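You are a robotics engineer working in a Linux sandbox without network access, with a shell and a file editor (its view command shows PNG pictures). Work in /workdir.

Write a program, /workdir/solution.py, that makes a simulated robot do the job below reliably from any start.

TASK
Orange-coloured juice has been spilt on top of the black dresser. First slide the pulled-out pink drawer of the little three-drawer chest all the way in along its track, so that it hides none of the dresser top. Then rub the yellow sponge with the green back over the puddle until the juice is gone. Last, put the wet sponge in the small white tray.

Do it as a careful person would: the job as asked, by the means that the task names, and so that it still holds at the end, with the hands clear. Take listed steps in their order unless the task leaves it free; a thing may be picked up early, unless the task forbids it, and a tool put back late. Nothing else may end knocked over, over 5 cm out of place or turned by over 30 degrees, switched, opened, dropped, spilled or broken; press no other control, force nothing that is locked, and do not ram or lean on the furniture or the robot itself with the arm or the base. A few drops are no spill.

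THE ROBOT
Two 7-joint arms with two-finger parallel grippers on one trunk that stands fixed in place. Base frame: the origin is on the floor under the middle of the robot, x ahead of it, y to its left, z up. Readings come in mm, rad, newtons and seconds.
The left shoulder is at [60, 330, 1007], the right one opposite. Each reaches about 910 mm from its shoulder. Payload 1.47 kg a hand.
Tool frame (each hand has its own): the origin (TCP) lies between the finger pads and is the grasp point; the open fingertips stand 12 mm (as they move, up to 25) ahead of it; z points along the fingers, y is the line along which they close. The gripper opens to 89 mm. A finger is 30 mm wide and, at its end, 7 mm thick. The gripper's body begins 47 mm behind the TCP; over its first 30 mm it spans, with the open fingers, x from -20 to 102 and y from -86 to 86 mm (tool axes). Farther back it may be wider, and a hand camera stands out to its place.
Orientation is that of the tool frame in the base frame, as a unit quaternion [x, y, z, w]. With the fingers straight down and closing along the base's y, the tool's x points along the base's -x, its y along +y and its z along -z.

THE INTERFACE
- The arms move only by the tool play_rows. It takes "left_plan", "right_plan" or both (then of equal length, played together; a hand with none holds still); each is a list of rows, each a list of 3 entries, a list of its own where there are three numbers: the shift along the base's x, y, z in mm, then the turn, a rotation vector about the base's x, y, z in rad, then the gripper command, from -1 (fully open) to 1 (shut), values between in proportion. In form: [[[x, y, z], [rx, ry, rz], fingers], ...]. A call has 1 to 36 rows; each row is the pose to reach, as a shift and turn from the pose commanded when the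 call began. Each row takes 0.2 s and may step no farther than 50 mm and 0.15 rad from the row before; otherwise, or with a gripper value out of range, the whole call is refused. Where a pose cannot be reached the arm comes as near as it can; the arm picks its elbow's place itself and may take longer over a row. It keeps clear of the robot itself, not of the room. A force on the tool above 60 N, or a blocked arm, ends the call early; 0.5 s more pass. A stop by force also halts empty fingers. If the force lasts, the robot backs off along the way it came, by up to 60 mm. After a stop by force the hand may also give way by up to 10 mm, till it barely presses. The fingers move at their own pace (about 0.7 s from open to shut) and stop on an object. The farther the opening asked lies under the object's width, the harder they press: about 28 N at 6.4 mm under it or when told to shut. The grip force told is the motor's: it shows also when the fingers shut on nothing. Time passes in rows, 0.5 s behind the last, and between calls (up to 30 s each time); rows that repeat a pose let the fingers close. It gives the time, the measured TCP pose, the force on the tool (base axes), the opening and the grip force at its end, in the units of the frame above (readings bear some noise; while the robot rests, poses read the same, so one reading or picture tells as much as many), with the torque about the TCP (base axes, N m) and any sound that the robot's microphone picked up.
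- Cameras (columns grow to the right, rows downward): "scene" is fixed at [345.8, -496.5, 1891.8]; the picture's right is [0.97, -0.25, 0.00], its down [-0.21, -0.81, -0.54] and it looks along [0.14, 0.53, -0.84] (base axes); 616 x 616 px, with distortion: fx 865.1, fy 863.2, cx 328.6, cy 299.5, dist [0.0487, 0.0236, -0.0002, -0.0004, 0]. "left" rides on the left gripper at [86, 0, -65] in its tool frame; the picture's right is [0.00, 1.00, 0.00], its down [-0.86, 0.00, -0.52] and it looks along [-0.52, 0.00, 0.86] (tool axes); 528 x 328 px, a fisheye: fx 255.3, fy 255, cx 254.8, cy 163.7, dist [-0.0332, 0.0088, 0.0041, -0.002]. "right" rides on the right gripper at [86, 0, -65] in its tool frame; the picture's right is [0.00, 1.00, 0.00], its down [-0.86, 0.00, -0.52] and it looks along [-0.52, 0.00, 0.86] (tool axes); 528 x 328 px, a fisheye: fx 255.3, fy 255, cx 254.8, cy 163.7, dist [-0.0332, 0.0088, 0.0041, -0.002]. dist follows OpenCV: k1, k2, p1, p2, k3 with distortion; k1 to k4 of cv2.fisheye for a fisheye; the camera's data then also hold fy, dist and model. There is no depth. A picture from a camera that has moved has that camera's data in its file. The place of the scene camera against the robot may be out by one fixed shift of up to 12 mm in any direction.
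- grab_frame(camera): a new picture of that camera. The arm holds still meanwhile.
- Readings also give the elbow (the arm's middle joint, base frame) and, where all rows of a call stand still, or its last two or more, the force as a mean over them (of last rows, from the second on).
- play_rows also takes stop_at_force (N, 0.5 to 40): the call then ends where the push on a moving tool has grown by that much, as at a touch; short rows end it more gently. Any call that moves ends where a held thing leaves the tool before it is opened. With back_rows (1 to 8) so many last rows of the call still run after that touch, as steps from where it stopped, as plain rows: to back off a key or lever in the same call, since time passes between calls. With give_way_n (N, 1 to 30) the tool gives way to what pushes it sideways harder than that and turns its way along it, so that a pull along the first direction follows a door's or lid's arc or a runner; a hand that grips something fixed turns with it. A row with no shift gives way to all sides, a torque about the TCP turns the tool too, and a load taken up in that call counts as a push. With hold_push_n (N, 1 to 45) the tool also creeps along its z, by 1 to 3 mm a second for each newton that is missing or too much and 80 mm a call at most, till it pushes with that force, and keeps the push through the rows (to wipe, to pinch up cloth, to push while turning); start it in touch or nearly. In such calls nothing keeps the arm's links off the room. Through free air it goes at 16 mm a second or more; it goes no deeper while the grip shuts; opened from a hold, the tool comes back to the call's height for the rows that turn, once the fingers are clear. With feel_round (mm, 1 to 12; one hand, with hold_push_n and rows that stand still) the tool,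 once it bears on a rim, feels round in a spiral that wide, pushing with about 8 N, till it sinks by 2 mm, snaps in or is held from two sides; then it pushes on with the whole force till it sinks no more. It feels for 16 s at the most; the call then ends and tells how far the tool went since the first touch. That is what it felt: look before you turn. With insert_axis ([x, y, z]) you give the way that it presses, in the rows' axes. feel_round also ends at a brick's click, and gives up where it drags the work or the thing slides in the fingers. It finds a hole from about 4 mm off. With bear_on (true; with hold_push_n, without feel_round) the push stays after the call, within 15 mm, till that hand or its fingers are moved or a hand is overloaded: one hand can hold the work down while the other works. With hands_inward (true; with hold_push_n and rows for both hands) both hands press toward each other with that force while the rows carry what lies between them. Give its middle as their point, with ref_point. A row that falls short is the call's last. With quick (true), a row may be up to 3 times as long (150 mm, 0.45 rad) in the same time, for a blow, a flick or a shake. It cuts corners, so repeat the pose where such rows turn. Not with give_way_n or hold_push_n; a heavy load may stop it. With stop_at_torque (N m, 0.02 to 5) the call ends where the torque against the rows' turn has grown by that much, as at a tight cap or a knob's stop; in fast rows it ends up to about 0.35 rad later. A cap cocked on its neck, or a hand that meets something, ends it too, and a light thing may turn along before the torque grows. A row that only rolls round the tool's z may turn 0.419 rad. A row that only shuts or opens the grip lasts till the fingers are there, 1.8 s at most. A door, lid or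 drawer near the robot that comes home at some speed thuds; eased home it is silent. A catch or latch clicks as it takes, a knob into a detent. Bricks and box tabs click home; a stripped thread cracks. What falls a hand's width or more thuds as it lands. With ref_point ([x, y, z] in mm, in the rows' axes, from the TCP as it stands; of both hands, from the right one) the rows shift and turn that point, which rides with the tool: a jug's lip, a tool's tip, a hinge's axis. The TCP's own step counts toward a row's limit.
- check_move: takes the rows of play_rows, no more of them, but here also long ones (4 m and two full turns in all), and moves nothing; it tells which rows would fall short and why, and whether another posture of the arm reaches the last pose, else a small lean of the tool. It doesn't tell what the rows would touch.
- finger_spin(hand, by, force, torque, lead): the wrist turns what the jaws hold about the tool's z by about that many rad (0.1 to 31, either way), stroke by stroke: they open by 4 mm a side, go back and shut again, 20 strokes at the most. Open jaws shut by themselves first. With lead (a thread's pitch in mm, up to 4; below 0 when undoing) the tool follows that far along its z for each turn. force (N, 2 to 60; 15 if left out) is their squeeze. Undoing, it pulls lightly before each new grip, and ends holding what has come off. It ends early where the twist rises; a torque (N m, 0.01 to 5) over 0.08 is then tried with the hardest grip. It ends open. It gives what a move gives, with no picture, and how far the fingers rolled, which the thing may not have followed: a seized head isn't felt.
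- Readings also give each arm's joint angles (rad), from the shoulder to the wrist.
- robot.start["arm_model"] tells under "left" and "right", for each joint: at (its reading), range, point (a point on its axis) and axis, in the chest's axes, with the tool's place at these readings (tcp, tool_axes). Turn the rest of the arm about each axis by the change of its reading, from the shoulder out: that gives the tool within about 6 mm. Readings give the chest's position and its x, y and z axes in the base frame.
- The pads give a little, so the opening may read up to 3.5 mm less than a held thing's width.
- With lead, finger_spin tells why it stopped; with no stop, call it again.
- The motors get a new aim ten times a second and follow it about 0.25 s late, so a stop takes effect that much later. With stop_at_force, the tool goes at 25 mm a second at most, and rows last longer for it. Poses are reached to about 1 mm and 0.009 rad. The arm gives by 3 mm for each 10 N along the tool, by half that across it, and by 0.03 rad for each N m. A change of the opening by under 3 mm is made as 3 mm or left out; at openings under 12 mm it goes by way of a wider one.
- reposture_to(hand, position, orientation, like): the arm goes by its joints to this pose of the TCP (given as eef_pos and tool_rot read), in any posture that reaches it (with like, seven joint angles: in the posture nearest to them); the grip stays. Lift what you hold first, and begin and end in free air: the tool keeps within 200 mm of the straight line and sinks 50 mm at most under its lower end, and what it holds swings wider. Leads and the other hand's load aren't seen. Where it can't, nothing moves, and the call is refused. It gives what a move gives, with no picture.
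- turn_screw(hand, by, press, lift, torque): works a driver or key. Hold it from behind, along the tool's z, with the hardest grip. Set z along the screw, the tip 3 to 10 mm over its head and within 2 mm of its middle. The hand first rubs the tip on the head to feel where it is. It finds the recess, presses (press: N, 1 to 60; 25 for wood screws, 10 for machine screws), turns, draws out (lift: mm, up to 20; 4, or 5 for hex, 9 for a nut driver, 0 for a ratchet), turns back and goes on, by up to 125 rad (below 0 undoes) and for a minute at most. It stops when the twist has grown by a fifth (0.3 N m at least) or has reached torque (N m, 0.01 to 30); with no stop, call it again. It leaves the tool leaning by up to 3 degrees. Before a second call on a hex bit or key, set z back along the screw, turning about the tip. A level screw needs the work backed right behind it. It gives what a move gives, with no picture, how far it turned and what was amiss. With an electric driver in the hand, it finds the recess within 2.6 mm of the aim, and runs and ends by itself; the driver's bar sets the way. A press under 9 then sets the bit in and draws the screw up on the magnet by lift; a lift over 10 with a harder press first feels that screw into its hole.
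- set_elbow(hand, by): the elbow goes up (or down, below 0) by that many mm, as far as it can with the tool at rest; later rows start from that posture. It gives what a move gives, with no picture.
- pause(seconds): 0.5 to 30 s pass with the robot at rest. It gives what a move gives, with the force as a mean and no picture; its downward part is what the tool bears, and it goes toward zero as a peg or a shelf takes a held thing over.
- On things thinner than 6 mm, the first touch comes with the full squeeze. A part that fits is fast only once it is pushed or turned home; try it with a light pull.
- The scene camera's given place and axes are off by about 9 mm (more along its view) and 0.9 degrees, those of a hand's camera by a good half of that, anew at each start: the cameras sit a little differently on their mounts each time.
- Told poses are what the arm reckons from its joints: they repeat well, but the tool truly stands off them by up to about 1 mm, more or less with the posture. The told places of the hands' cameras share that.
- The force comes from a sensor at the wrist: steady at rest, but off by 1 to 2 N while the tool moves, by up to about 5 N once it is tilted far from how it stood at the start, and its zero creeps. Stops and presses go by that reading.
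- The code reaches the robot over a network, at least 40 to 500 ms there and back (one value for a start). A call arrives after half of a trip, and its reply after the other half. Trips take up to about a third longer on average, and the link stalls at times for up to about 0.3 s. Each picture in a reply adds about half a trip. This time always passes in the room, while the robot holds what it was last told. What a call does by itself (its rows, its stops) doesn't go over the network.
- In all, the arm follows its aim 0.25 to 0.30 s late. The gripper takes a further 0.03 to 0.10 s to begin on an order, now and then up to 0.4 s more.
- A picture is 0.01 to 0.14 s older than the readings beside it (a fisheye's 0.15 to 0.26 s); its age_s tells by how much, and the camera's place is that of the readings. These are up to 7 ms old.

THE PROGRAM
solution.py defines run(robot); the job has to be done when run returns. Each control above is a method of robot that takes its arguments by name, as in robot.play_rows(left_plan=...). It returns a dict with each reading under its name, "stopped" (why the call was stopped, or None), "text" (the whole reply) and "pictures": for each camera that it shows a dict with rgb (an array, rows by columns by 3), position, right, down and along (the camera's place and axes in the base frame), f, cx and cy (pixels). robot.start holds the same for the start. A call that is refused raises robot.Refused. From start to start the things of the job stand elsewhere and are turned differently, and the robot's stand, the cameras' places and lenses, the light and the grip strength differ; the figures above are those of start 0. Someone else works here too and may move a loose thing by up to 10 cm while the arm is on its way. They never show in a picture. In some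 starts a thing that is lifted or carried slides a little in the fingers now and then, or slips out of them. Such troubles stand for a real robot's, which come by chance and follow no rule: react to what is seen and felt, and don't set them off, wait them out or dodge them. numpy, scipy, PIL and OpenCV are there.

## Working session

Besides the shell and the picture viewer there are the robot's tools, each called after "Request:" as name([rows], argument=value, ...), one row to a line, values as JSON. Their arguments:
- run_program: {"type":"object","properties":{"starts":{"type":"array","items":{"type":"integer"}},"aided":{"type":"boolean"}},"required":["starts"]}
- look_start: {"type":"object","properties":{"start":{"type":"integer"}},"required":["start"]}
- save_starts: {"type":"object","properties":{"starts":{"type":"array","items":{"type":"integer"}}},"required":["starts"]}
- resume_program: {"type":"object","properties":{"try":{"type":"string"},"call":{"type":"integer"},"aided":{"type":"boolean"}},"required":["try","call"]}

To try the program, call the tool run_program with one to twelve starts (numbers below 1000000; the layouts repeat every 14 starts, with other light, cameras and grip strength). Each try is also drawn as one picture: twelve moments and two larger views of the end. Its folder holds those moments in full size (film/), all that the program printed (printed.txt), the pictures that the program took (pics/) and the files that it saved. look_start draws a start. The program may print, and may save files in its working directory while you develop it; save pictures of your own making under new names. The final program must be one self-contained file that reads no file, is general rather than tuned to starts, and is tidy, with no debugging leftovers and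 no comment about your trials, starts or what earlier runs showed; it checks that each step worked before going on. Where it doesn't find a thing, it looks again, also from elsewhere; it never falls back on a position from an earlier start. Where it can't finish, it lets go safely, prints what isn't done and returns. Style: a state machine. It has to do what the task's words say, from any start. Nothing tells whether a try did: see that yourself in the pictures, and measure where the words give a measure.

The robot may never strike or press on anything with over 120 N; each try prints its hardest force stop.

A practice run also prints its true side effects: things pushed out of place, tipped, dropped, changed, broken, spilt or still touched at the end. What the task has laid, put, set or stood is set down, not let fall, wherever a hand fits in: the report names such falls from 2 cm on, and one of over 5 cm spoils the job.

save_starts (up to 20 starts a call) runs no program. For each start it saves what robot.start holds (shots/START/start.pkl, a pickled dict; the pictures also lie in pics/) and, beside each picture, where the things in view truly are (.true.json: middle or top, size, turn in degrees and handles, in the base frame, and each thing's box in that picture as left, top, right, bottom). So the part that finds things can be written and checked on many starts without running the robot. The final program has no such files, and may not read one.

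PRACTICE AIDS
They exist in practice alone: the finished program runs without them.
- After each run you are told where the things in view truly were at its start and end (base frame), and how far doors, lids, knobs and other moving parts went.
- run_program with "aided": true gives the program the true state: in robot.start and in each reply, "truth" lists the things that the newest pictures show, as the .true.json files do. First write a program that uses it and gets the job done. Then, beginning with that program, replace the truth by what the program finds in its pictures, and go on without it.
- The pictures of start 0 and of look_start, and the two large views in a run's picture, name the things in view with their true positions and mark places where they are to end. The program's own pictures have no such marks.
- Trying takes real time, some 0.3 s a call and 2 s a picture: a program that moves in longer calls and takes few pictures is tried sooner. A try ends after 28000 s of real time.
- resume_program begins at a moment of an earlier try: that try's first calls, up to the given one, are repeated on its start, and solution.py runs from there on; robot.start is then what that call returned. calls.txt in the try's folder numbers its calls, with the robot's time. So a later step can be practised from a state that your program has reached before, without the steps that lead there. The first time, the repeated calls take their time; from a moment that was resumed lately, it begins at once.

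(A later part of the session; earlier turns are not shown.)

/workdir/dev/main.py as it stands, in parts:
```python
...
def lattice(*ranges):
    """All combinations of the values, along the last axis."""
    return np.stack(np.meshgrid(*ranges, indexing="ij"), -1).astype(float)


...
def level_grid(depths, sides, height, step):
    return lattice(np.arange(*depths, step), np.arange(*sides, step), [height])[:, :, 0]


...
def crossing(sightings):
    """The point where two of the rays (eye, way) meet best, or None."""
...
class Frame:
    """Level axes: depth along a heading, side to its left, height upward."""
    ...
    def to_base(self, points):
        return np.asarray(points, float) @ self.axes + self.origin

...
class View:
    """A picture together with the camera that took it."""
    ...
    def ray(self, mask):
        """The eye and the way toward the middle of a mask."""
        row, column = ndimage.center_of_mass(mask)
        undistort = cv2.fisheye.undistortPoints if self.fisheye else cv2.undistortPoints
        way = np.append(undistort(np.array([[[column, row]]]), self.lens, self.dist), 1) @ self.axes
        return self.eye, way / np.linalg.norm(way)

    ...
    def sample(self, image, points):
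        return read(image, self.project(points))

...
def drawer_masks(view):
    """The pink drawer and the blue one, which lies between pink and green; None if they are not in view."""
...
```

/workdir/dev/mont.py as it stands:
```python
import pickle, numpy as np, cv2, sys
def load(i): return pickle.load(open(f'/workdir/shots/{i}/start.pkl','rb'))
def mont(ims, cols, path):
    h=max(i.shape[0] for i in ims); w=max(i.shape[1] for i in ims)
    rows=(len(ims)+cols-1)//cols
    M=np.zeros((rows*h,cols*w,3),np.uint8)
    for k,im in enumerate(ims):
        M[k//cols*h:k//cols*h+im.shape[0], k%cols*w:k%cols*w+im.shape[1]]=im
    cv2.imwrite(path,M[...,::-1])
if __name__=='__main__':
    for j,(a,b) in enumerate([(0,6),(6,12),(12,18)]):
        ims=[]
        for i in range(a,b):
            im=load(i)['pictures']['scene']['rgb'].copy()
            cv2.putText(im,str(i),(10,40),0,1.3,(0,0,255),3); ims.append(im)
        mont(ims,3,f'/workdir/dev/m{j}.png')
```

View /tmp/ends.png

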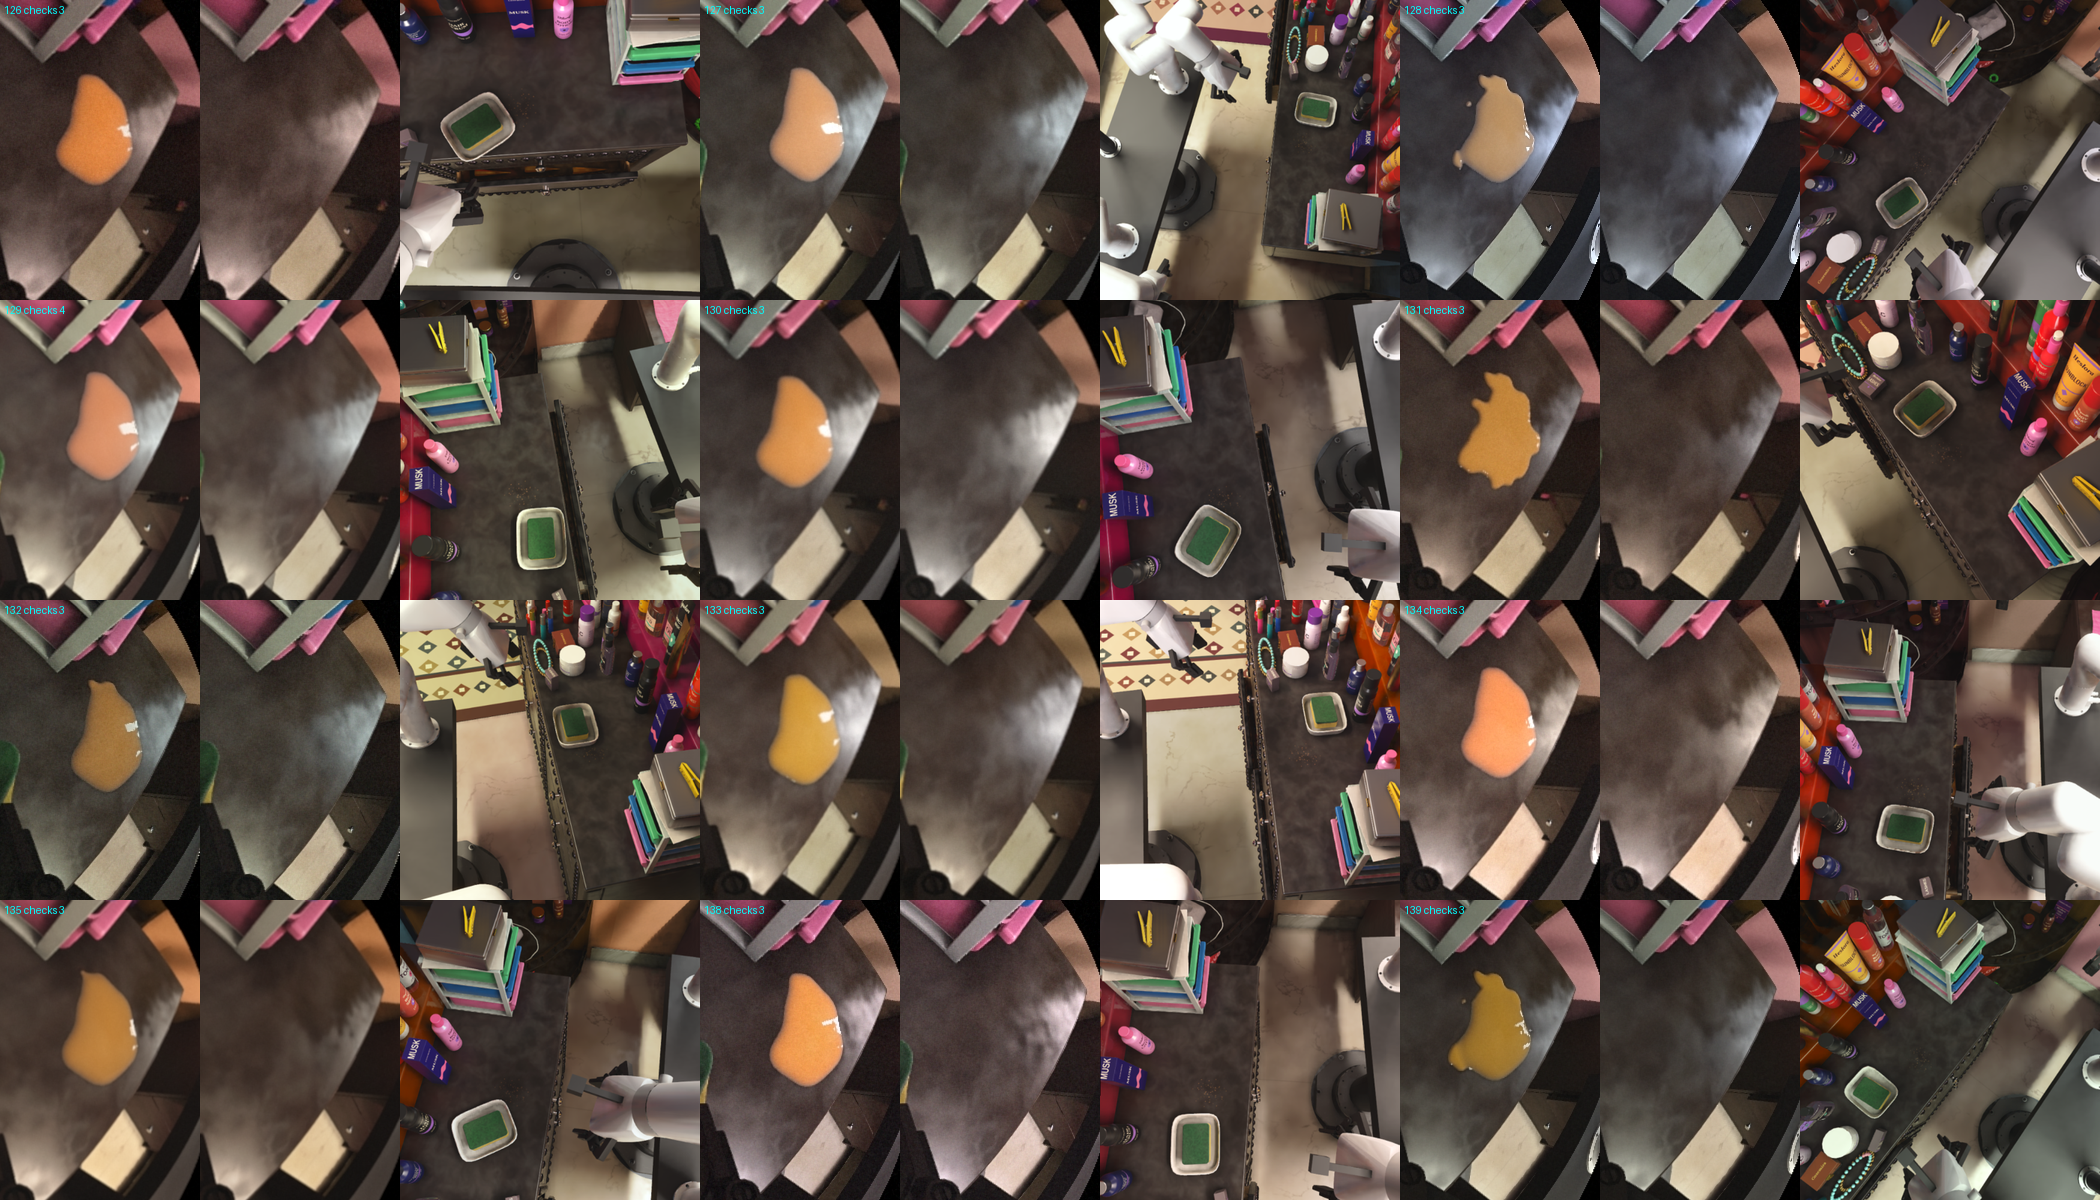

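View /workdir/runs/018_start133/film.png

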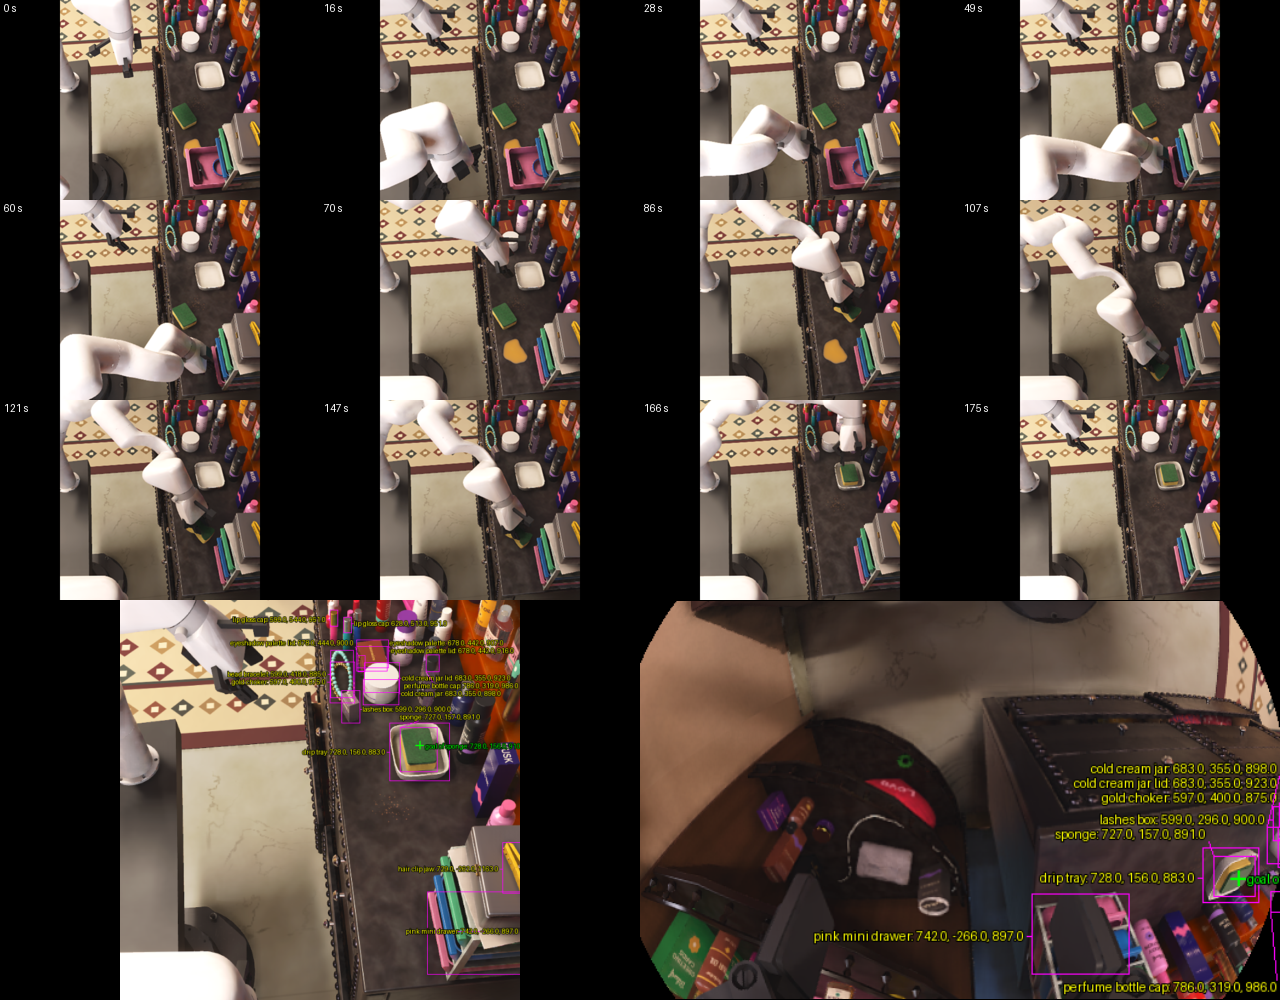

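```bash
cd /workdir && cat > /tmp/r133.py <<'E'
import sys,json; sys.path.insert(0,'/workdir/dev')
from main import *
from PIL import Image
np.set_printoptions(precision=1,suppress=True)
R='/workdir/runs/018_start133/pics/'
def pic(n):
    d=json.load(open(R+n+'.json')); d['rgb']=np.array(Image.open(R+n+'.png').convert('RGB')); return d
S=[]; m=Image.new('RGB',(616+528*2,328*2)); pos=[(0,0),(616,0),(616,328),(616+528,0),(616+528,328)]
for n,p in zip(['000_scene','000_left','000_right','009_right','011_right','019_right','021_scene','023_right','025_right'],pos+[None]*5):
    v=View(pic(n)); k=drawer_masks(v); im=(v.rgb*255).astype(np.uint8)
    print(n,v.eye,None if not k else (k[0].sum(),k[1].sum(),v.ray(k[1])[1]))
    if k:
        S.append(v.ray(k[1])); print('  crossing',crossing(S)); im[k[0]]=(255,0,255); im[k[1]]=(0,255,255)
    if p: m.paste(Image.fromarray(im),p)
m.save('/tmp/o.png')
E
python3 /tmp/r133.py; head -24 runs/018_start133/calls.txt | tr '\n' ';'
```

```text
000_scene [ 423.8 -568.9 1898.9] (np.int64(9981), np.int64(1673), array([ 0.2,  0.3, -0.9]))
  crossing None
000_left [ 299.8   63.9 1212.9] (np.int64(3431), np.int64(1184), array([ 0.7, -0.6, -0.4]))
  crossing [ 660.4 -253.4  987.6]
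000_right [ 212.9 -651.5 1225.8] (np.int64(2278), np.int64(836), array([ 0.7,  0.6, -0.4]))
  crossing [ 672.3 -260.8  982.1]
009_right [ 301.1 -243.8 1143.7] (np.int64(5567), np.int64(2809), array([ 0.9, -0. , -0.4]))
  crossing [ 675.7 -263.6  980.1]
011_right [ 436.8 -243.9 1122.8] (np.int64(22987), np.int64(5397), array([ 0.9, -0.1, -0.5]))
  crossing [ 675.7 -263.6  980.1]
019_right [ 344.  -179.4 1256.6] (np.int64(5204), np.int64(1970), array([ 0.7, -0.2, -0.6]))
  crossing [ 675.7 -263.6  980.1]
021_scene [ 423.8 -568.9 1898.9] (np.int64(9400), np.int64(1546), array([ 0.2,  0.3, -0.9]))
  crossing [ 675.7 -263.6  980.1]
023_right [ 209.8 -213.5 1187.1] (np.int64(12853), np.int64(1791), array([ 0.9, -0.1, -0.4]))
  crossing [ 680.1 -267.5  977.7]
025_right [ 284.2 -243.1 1152. ] (np.int64(14262), np.int64(2588), array([ 0.9, -0.1, -0.4]))
  crossing [ 678.8 -266.3  978.4]
1 4.6 s play_rows;2 6.4 s play_rows;3 6.4 s grab_frame;4 11.3 s play_rows;5 16.1 s play_rows;6 18.5 s play_rows;7 18.6 s grab_frame;8 20.4 s play_rows;9 20.5 s grab_frame;10 23.0 s play_rows;11 26.2 s play_rows;12 28.4 s play_rows;13 29.9 s play_rows;14 31.9 s play_rows;15 32.0 s grab_frame;16 33.0 s play_rows;17 33.1 s grab_frame;18 35.0 s play_rows;19 35.0 s grab_frame;20 36.7 s play_rows;21 36.7 s grab_frame;22 38.6 s play_rows;23 38.6 s grab_frame;24 41.3 s play_rows;
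```

View /tmp/o.png

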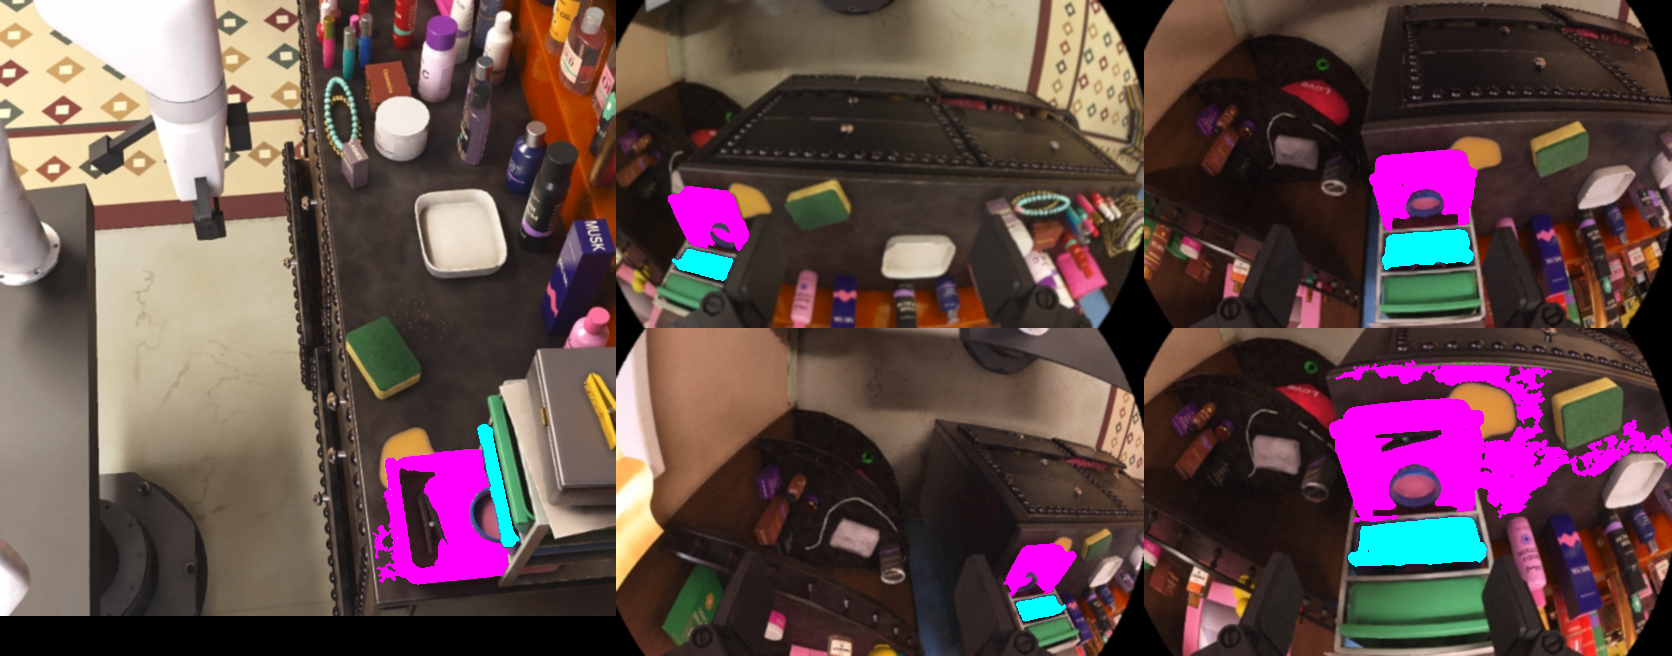

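```bash
cd /workdir && python3 - <<'E'
import json
t=json.load(open('shots/7/pics/000_left.true.json')); print(json.dumps(t)[:900])
E
ls shots | wc -l
cat > dev/dr.py <<'E'
import sys,json,glob,pickle; sys.path.insert(0,'/workdir/dev')
from main import *
from PIL import Image
np.set_printoptions(precision=1,suppress=True,linewidth=200)
def pic(j):
    d=json.load(open(j)); d['rgb']=np.array(Image.open(j.replace('.json','.png')).convert('RGB')); return d
def runs(pat='01[3-9]_*'):
    for r in sorted(glob.glob('/workdir/runs/'+pat)):
        yield r.split('/')[-1], int(r.split('start')[-1]), [pic(j) for j in sorted(glob.glob(r+'/pics/*_right.json'))[1:]]
E
python3 - <<'E'
import sys; sys.path.insert(0,'/workdir/dev')
from dr import *
for r,s,P in runs():
    print(r,s%14,len(P),[int(p['position'][2]) for p in P])
E
```

```text
{"time_s": 0.0, "things": [{"name": "pink mini drawer", "centre": [636.0, -260.0, 897.0], "handles": [[548.0, -254.0, 929.0]], "moves": "slides", "axis": [-1.0, 0.06, 0.0], "now": 100.6, "shut_open": [0.0, 120.0], "box": [59, 176, 134, 242]}, {"name": "sponge", "centre": [580.0, -30.0, 887.0], "corners": [[623.0, -62.0, 874.0], [593.0, 23.0, 874.0], [536.0, 3.0, 888.0], [566.0, -82.0, 900.0]], "top_z": 902.0, "box": [172, 168, 235, 217]}, {"name": "drip tray", "centre": [728.0, 156.0, 883.0], "size": [144.0, 120.0, 24.0], "yaw": -93.0, "tilt": 0, "foot_top_z": [870.0, 895.0], "box": [265, 221, 336, 266]}, {"name": "hair clip jaw", "centre": [586.0, -256.0, 890.0], "moves": "turns", "axis": [-0.02, 0.0, 1.0], "pivot": [592.0, -261.0, 890.0], "now": -0.0, "shut_open": [0.0, 24.0]}, {"name": "hair clip", "centre": [598.0, -256.0, 891.0], "size": [72.0, 11.0, 16.0], "yaw": -86.0, "tilt": 1, 
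100
013_start100 2 4 [1148, 1128, 1185, 1186]
013_start101 3 4 [1147, 1127, 1174, 1173]
014_start102 4 4 [1160, 1140, 1181, 1183]
014_start103 5 4 [1145, 1125, 1181, 1182]
014_start104 6 4 [1160, 1139, 1177, 1177]
014_start105 7 4 [1146, 1126, 1186, 1187]
014_start106 8 4 [1141, 1120, 1178, 1177]
014_start107 9 4 [1141, 1122, 1172, 1172]
014_start108 10 4 [1158, 1137, 1192, 1194]
014_start109 11 4 [1150, 1130, 1190, 1190]
014_start110 12 4 [1135, 1115, 1171, 1171]
014_start111 13 4 [1152, 1132, 1176, 1176]
014_start112 0 4 [1148, 1129, 1178, 1177]
014_start113 1 5 [1188, 1138, 1118, 1179, 1179]
015_start16 2 4 [1139, 1119, 1184, 1183]
015_start17 3 4 [1124, 1104, 1176, 1176]
015_start18 4 4 [1145, 1125, 1176, 1177]
015_start19 5 4 [1136, 1116, 1177, 1178]
015_start20 6 4 [1137, 1118, 1172, 1171]
015_start21 7 4 [1135, 1116, 1174, 1174]
015_start22 8 4 [1129, 1109, 1176, 1176]
015_start23 9 4 [1143, 1123, 1174, 1174]
015_start24 10 5 [1188, 1154, 1134, 1185, 1185]
015_start25 11 4 [1137, 1118, 1190, 1188]
015_start27 13 4 [1127, 1107, 1170, 1171]
016_start17 3 4 [1124, 1104, 1175, 1176]
016_start19 5 4 [1136, 1116, 1178, 1178]
016_start30 2 4 [1157, 1137, 1181, 1181]
017_start114 2 4 [1148, 1129, 1181, 1181]
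017_start115 3 4 [1143, 1123, 1181, 1181]
017_start116 4 4 [1149, 1129, 1179, 1178]
017_start117 5 4 [1143, 1124, 1181, 1181]
017_start118 6 4 [1163, 1142, 1179, 1178]
017_start119 7 4 [1138, 1118, 1175, 1175]
017_start120 8 4 [1120, 1099, 1155, 1155]
017_start121 9 4 [1152, 1133, 1180, 1179]
017_start122 10 6 [1188, 1237, 1191, 1171, 1178, 1177]
017_start123 11 4 [1145, 1125, 1181, 1181]
017_start124 12 4 [1136, 1116, 1173, 1172]
017_start125 13 4 [1127, 1107, 1161, 1161]
018_start126 0 4 [1148, 1128, 1174, 1174]
018_start127 1 4 [1154, 1134, 1192, 1193]
018_start128 2 4 [1136, 1116, 1182, 1184]
018_start129 3 4 [1150, 1130, 1172, 1172]
018_start130 4 4 [1166, 1146, 1182, 1182]
018_start131 5 4 [1142, 1122, 1176, 1177]
018_start132 6 4 [1139, 1120, 1178, 1178]
018_start133 7 8 [1143, 1122, 1256, 1187, 1152, 1131, 1177, 1176]
018_start134 8 4 [1138, 1118, 1178, 1178]
018_start135 9 4 [1141, 1121, 1169, 1170]
018_start138 12 4 [1136, 1116, 1179, 1178]
018_start139 13 4 [1135, 1115, 1171, 1171]
```

```bash
cd /workdir && cat >> dev/dr.py <<'E'
def truth(s):
    for f in glob.glob(f'/workdir/shots/{s%14}/pics/*.true.json'):
        for t in json.load(open(f))['things']:
            if t['name']=='pink mini drawer':
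                a=-np.array(t['axis']); a/=np.linalg.norm(a)
                return Frame(np.array(t['centre'])-87*a-(0,0,26.5),np.degrees(np.arctan2(a[1],a[0]))),t['now']
def data(pat='0[12]?_*'):
    out=[]
    for r,s,P in runs(pat):
        if r<'013': continue
        lip,gap=truth(s)
        for k in range(len(P)-1):
            d=np.subtract(P[k+1]['position'],P[k]['position'])
            if abs(d[0]-135)<3 and abs(d[2]+20)<3: out.append((r,lip,gap,P[k],P[k+1],P[-2],P[-1]))
    return out
E
cat > /tmp/s1.py <<'E'
import sys; sys.path.insert(0,'/workdir/dev')
from dr import *
for r,lip,gap,far,near,mid,last in data():
    o=r[9:]
    for p in (far,near):
        v=View(p); hsv=cv2.cvtColor(v.rgb,cv2.COLOR_RGB2HSV); hsv[...,0]=(hsv[...,0]+180)%360-180
        face=lattice([5],np.arange(-40,40,2),np.arange(11,18))[0]
        top=level_grid((-20,-6),(-50,10),0,1.0)
        top2=level_grid((0,120),(130,160),0,2.0)
        a=np.median(v.sample(hsv,lip.to_base(face)).reshape(-1,3),0); b=np.median(v.sample(hsv,lip.to_base(top)).reshape(-1,3),0)
        m=drawer_masks(v)
        o+=' | face %4.0f %.2f %.2f top %4.0f %.2f %.2f n %5d s50 %.2f'%(*a,*b,m[0].sum(),np.median(hsv[...,1][m[0]]))
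    print(o)
E
python3 /tmp/s1.py
```

```text
100 | face  -16 0.36 0.20 top   13 0.17 0.24 n  6325 s50 0.49 | face   -9 0.24 0.17 top    9 0.19 0.23 n 12204 s50 0.49
101 | face  -15 0.53 0.52 top   -9 0.24 0.22 n  5915 s50 0.55 | face  -15 0.52 0.29 top   -7 0.26 0.21 n 11656 s50 0.54
102 | face  -13 0.44 0.23 top    2 0.23 0.18 n  4195 s50 0.46 | face  -16 0.42 0.27 top   -2 0.25 0.22 n  8857 s50 0.43
103 | face  -12 0.46 0.75 top    4 0.20 0.15 n  6773 s50 0.47 | face  -22 0.32 1.00 top   -3 0.25 0.20 n 14541 s50 0.45
104 | face  -10 0.46 0.61 top   23 0.27 0.20 n  5626 s50 0.47 | face  -11 0.44 0.74 top   20 0.30 0.22 n 11098 s50 0.45
105 | face  -13 0.51 0.40 top    1 0.29 0.22 n  5842 s50 0.53 | face  -16 0.51 0.59 top    2 0.29 0.22 n 12415 s50 0.52
106 | face  -14 0.54 0.60 top  -11 0.23 0.16 n  6169 s50 0.53 | face  -15 0.53 0.66 top  -14 0.28 0.15 n 12215 s50 0.53
107 | face   -8 0.49 0.38 top   10 0.30 0.17 n  4827 s50 0.50 | face    8 0.31 0.13 top    7 0.30 0.18 n 10003 s50 0.48
108 | face  -25 0.53 0.59 top   -6 0.22 0.21 n  6295 s50 0.54 | face  -28 0.52 0.66 top  -10 0.27 0.19 n 12282 s50 0.53
109 | face  -21 0.42 0.46 top    5 0.15 0.19 n  5572 s50 0.42 | face  -23 0.40 0.53 top    1 0.16 0.20 n 12034 s50 0.42
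110 | face  -10 0.27 0.17 top   13 0.15 0.24 n  5897 s50 0.47 | face   -1 0.18 0.17 top   22 0.17 0.23 n 11382 s50 0.47
111 | face  -19 0.47 0.57 top    0 0.16 0.16 n  5256 s50 0.46 | face  -22 0.44 0.74 top    2 0.17 0.19 n 11128 s50 0.45
112 | face  -13 0.56 0.48 top   -7 0.34 0.17 n  4562 s50 0.57 | face  -15 0.53 0.61 top   -9 0.36 0.23 n  9642 s50 0.55
113 | face  -13 0.54 0.76 top   11 0.31 0.20 n  6353 s50 0.54 | face  -15 0.54 0.79 top    9 0.33 0.21 n 13259 s50 0.54
16 | face  -12 0.52 0.69 top    6 0.25 0.24 n  8961 s50 0.52 | face  -14 0.50 0.77 top    3 0.25 0.24 n 15208 s50 0.52
17 | face  -19 0.51 0.63 top   -9 0.22 0.24 n  7995 s50 0.51 | face  -21 0.48 0.73 top  -11 0.22 0.25 n 17425 s50 0.51
18 | face   -8 0.47 0.41 top   14 0.32 0.17 n  4436 s50 0.48 | face   -7 0.45 0.37 top   11 0.32 0.20 n  9326 s50 0.47
19 | face  -25 0.44 0.62 top   -2 0.18 0.18 n  5914 s50 0.44 | face  -27 0.40 0.72 top   -5 0.21 0.20 n 13204 s50 0.42
20 | face  -14 0.49 0.71 top   23 0.18 0.23 n  6641 s50 0.50 | face  -15 0.45 0.54 top   25 0.20 0.22 n 13783 s50 0.50
21 | face  -23 0.41 0.71 top   12 0.14 0.18 n  5460 s50 0.41 | face  -24 0.38 0.83 top   13 0.15 0.21 n 12149 s50 0.41
22 | face  -13 0.51 0.71 top    6 0.30 0.19 n  6894 s50 0.50 | face  -15 0.46 0.84 top    3 0.31 0.22 n 14169 s50 0.49
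23 | face   -6 0.51 0.48 top   13 0.26 0.16 n  4816 s50 0.50 | face   -6 0.48 0.38 top    8 0.26 0.16 n 10132 s50 0.49
24 | face  -23 0.54 0.70 top   -7 0.26 0.27 n 12210 s50 0.52 | face  -25 0.51 0.67 top   -9 0.27 0.27 n 13215 s50 0.53
25 | face  -12 0.54 0.32 top    4 0.32 0.22 n  7253 s50 0.56 | face   -8 0.48 0.22 top    4 0.30 0.26 n 15356 s50 0.55
27 | face  -17 0.55 0.42 top    2 0.28 0.19 n  5640 s50 0.57 | face  -14 0.49 0.22 top    0 0.28 0.21 n 12528 s50 0.56
17 | face  -19 0.51 0.63 top   -9 0.23 0.24 n  7867 s50 0.51 | face  -21 0.48 0.72 top  -12 0.22 0.26 n 17320 s50 0.52
19 | face  -25 0.44 0.63 top   -2 0.17 0.18 n  5870 s50 0.44 | face  -27 0.40 0.72 top   -6 0.21 0.20 n 12983 s50 0.42
30 | face  -19 0.56 0.56 top    5 0.25 0.20 n  5343 s50 0.56 | face  -19 0.53 0.59 top    1 0.27 0.19 n 10634 s50 0.56
114 | face  -10 0.52 0.57 top    5 0.32 0.18 n  5536 s50 0.51 | face  -10 0.50 0.67 top    4 0.33 0.22 n 11625 s50 0.51
115 | face  -13 0.58 0.65 top   10 0.36 0.20 n  6857 s50 0.58 | face  -14 0.57 0.83 top    5 0.36 0.22 n 13813 s50 0.57
116 | face  -10 0.53 0.52 top   13 0.31 0.17 n  4790 s50 0.53 | face  -11 0.51 0.62 top   10 0.32 0.19 n 10146 s50 0.52
117 | face   -8 0.49 0.59 top    4 0.23 0.20 n  6380 s50 0.51 | face  -10 0.48 0.69 top    2 0.25 0.22 n 12405 s50 0.50
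118 | face  -12 0.51 0.58 top   17 0.26 0.21 n  5560 s50 0.51 | face  -14 0.47 0.77 top   15 0.29 0.24 n 10949 s50 0.49
119 | face  -17 0.47 0.48 top    1 0.23 0.18 n  5213 s50 0.48 | face  -13 0.43 0.23 top    0 0.22 0.20 n 11255 s50 0.47
120 | face  -10 0.55 0.51 top    9 0.27 0.18 n  5565 s50 0.55 | face    6 0.26 0.17 top   20 0.26 0.23 n 12298 s50 0.54
121 | face  -16 0.55 0.58 top    2 0.21 0.17 n  4762 s50 0.53 | face  -19 0.53 0.72 top    0 0.23 0.19 n 10101 s50 0.52
122 | face  -19 0.52 0.71 top    2 0.30 0.21 n  4138 s50 0.51 | face  -18 0.50 0.62 top    7 0.29 0.26 n  7658 s50 0.51
123 | face  -21 0.51 0.72 top   -1 0.25 0.21 n  6940 s50 0.50 | face  -21 0.50 0.73 top   -3 0.28 0.20 n 11766 s50 0.50
124 | face  -13 0.50 0.57 top   11 0.26 0.20 n  6260 s50 0.51 | face  -14 0.49 0.56 top    7 0.27 0.19 n 11729 s50 0.51
125 | face  -23 0.53 0.73 top   -4 0.24 0.17 n  5902 s50 0.53 | face  -26 0.50 0.77 top   -7 0.29 0.18 n 11923 s50 0.52
126 | face  -14 0.54 0.55 top    6 0.33 0.16 n  5015 s50 0.52 | face  -17 0.51 0.74 top    5 0.32 0.20 n 10285 s50 0.50
127 | face   -5 0.48 0.24 top    5 0.29 0.19 n  5366 s50 0.52 | face   -9 0.48 0.36 top    3 0.30 0.22 n 11635 s50 0.51
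128 | face  -14 0.55 0.56 top    5 0.33 0.17 n  6317 s50 0.54 | face  -15 0.53 0.71 top    4 0.33 0.20 n 14013 s50 0.54
129 | face  -19 0.54 0.81 top    9 0.29 0.22 n  5835 s50 0.53 | face  -20 0.52 0.91 top    9 0.29 0.26 n 11432 s50 0.53
130 | face  -11 0.51 0.34 top   -9 0.27 0.15 n  4088 s50 0.53 | face  -13 0.49 0.40 top   -9 0.26 0.19 n  8402 s50 0.51
131 | face   -4 0.53 0.17 top   14 0.31 0.17 n  5680 s50 0.59 | face    5 0.31 0.17 top   17 0.29 0.22 n 11916 s50 0.57
132 | face  -20 0.54 0.70 top    5 0.26 0.18 n  6893 s50 0.54 | face  -21 0.50 0.87 top    1 0.29 0.20 n 13747 s50 0.53
133 | face  -10 0.52 0.18 top   -5 0.38 0.22 n  5567 s50 0.56 | face   -9 0.51 0.20 top   -4 0.38 0.24 n 22987 s50 0.43
133 | face  -10 0.53 0.22 top   -4 0.38 0.25 n 14262 s50 0.37 | face   -9 0.50 0.21 top   -4 0.38 0.26 n 26771 s50 0.39
134 | face  -18 0.52 0.75 top   -3 0.27 0.25 n  8743 s50 0.50 | face  -20 0.50 0.90 top   -3 0.29 0.26 n 14465 s50 0.50
135 | face  -17 0.58 0.55 top    3 0.33 0.18 n  4739 s50 0.57 | face  -15 0.53 0.40 top    2 0.35 0.25 n 12297 s50 0.54
138 | face  -21 0.50 0.66 top   -4 0.25 0.24 n  6859 s50 0.51 | face  -24 0.50 0.78 top   -4 0.27 0.24 n 13468 s50 0.50
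139 | face  -14 0.53 0.54 top   11 0.28 0.17 n  5031 s50 0.52 | face  -15 0.51 0.65 top    9 0.28 0.20 n 11000 s50 0.51
```

```bash
cd /workdir && cat > /tmp/s2.py <<'E'
import sys; sys.path.insert(0,'/workdir/dev')
from dr import *
from mont import mont
ims=[]
for r,lip,gap,far,near,mid,last in data():
    if r[9:] not in ('102','109','120','125','133','130','107'): continue
    row=[]
    for p in (far,near,last):
        v=View(p); hsv=cv2.cvtColor(v.rgb,cv2.COLOR_RGB2HSV); c=hsv[...,1]*hsv[...,2]
        lev=np.digitize(c,[0.08,0.11,0.14,0.17,0.2,0.25])
        pal=np.array([[0,0,0],[0,0,160],[0,160,160],[0,200,0],[255,255,0],[255,128,0],[255,255,255]],np.uint8)
        a=(v.rgb*255).astype(np.uint8)[20:260,150:370].copy(); cv2.putText(a,r[9:],(3,14),0,.5,(0,255,255))
        row+=[a,pal[lev][20:260,150:370]]
    ims.append(np.concatenate(row,1))
Image.fromarray(np.concatenate(ims,0)).save('/tmp/o.png')
E
python3 /tmp/s2.py
```

```text
(no output)
```

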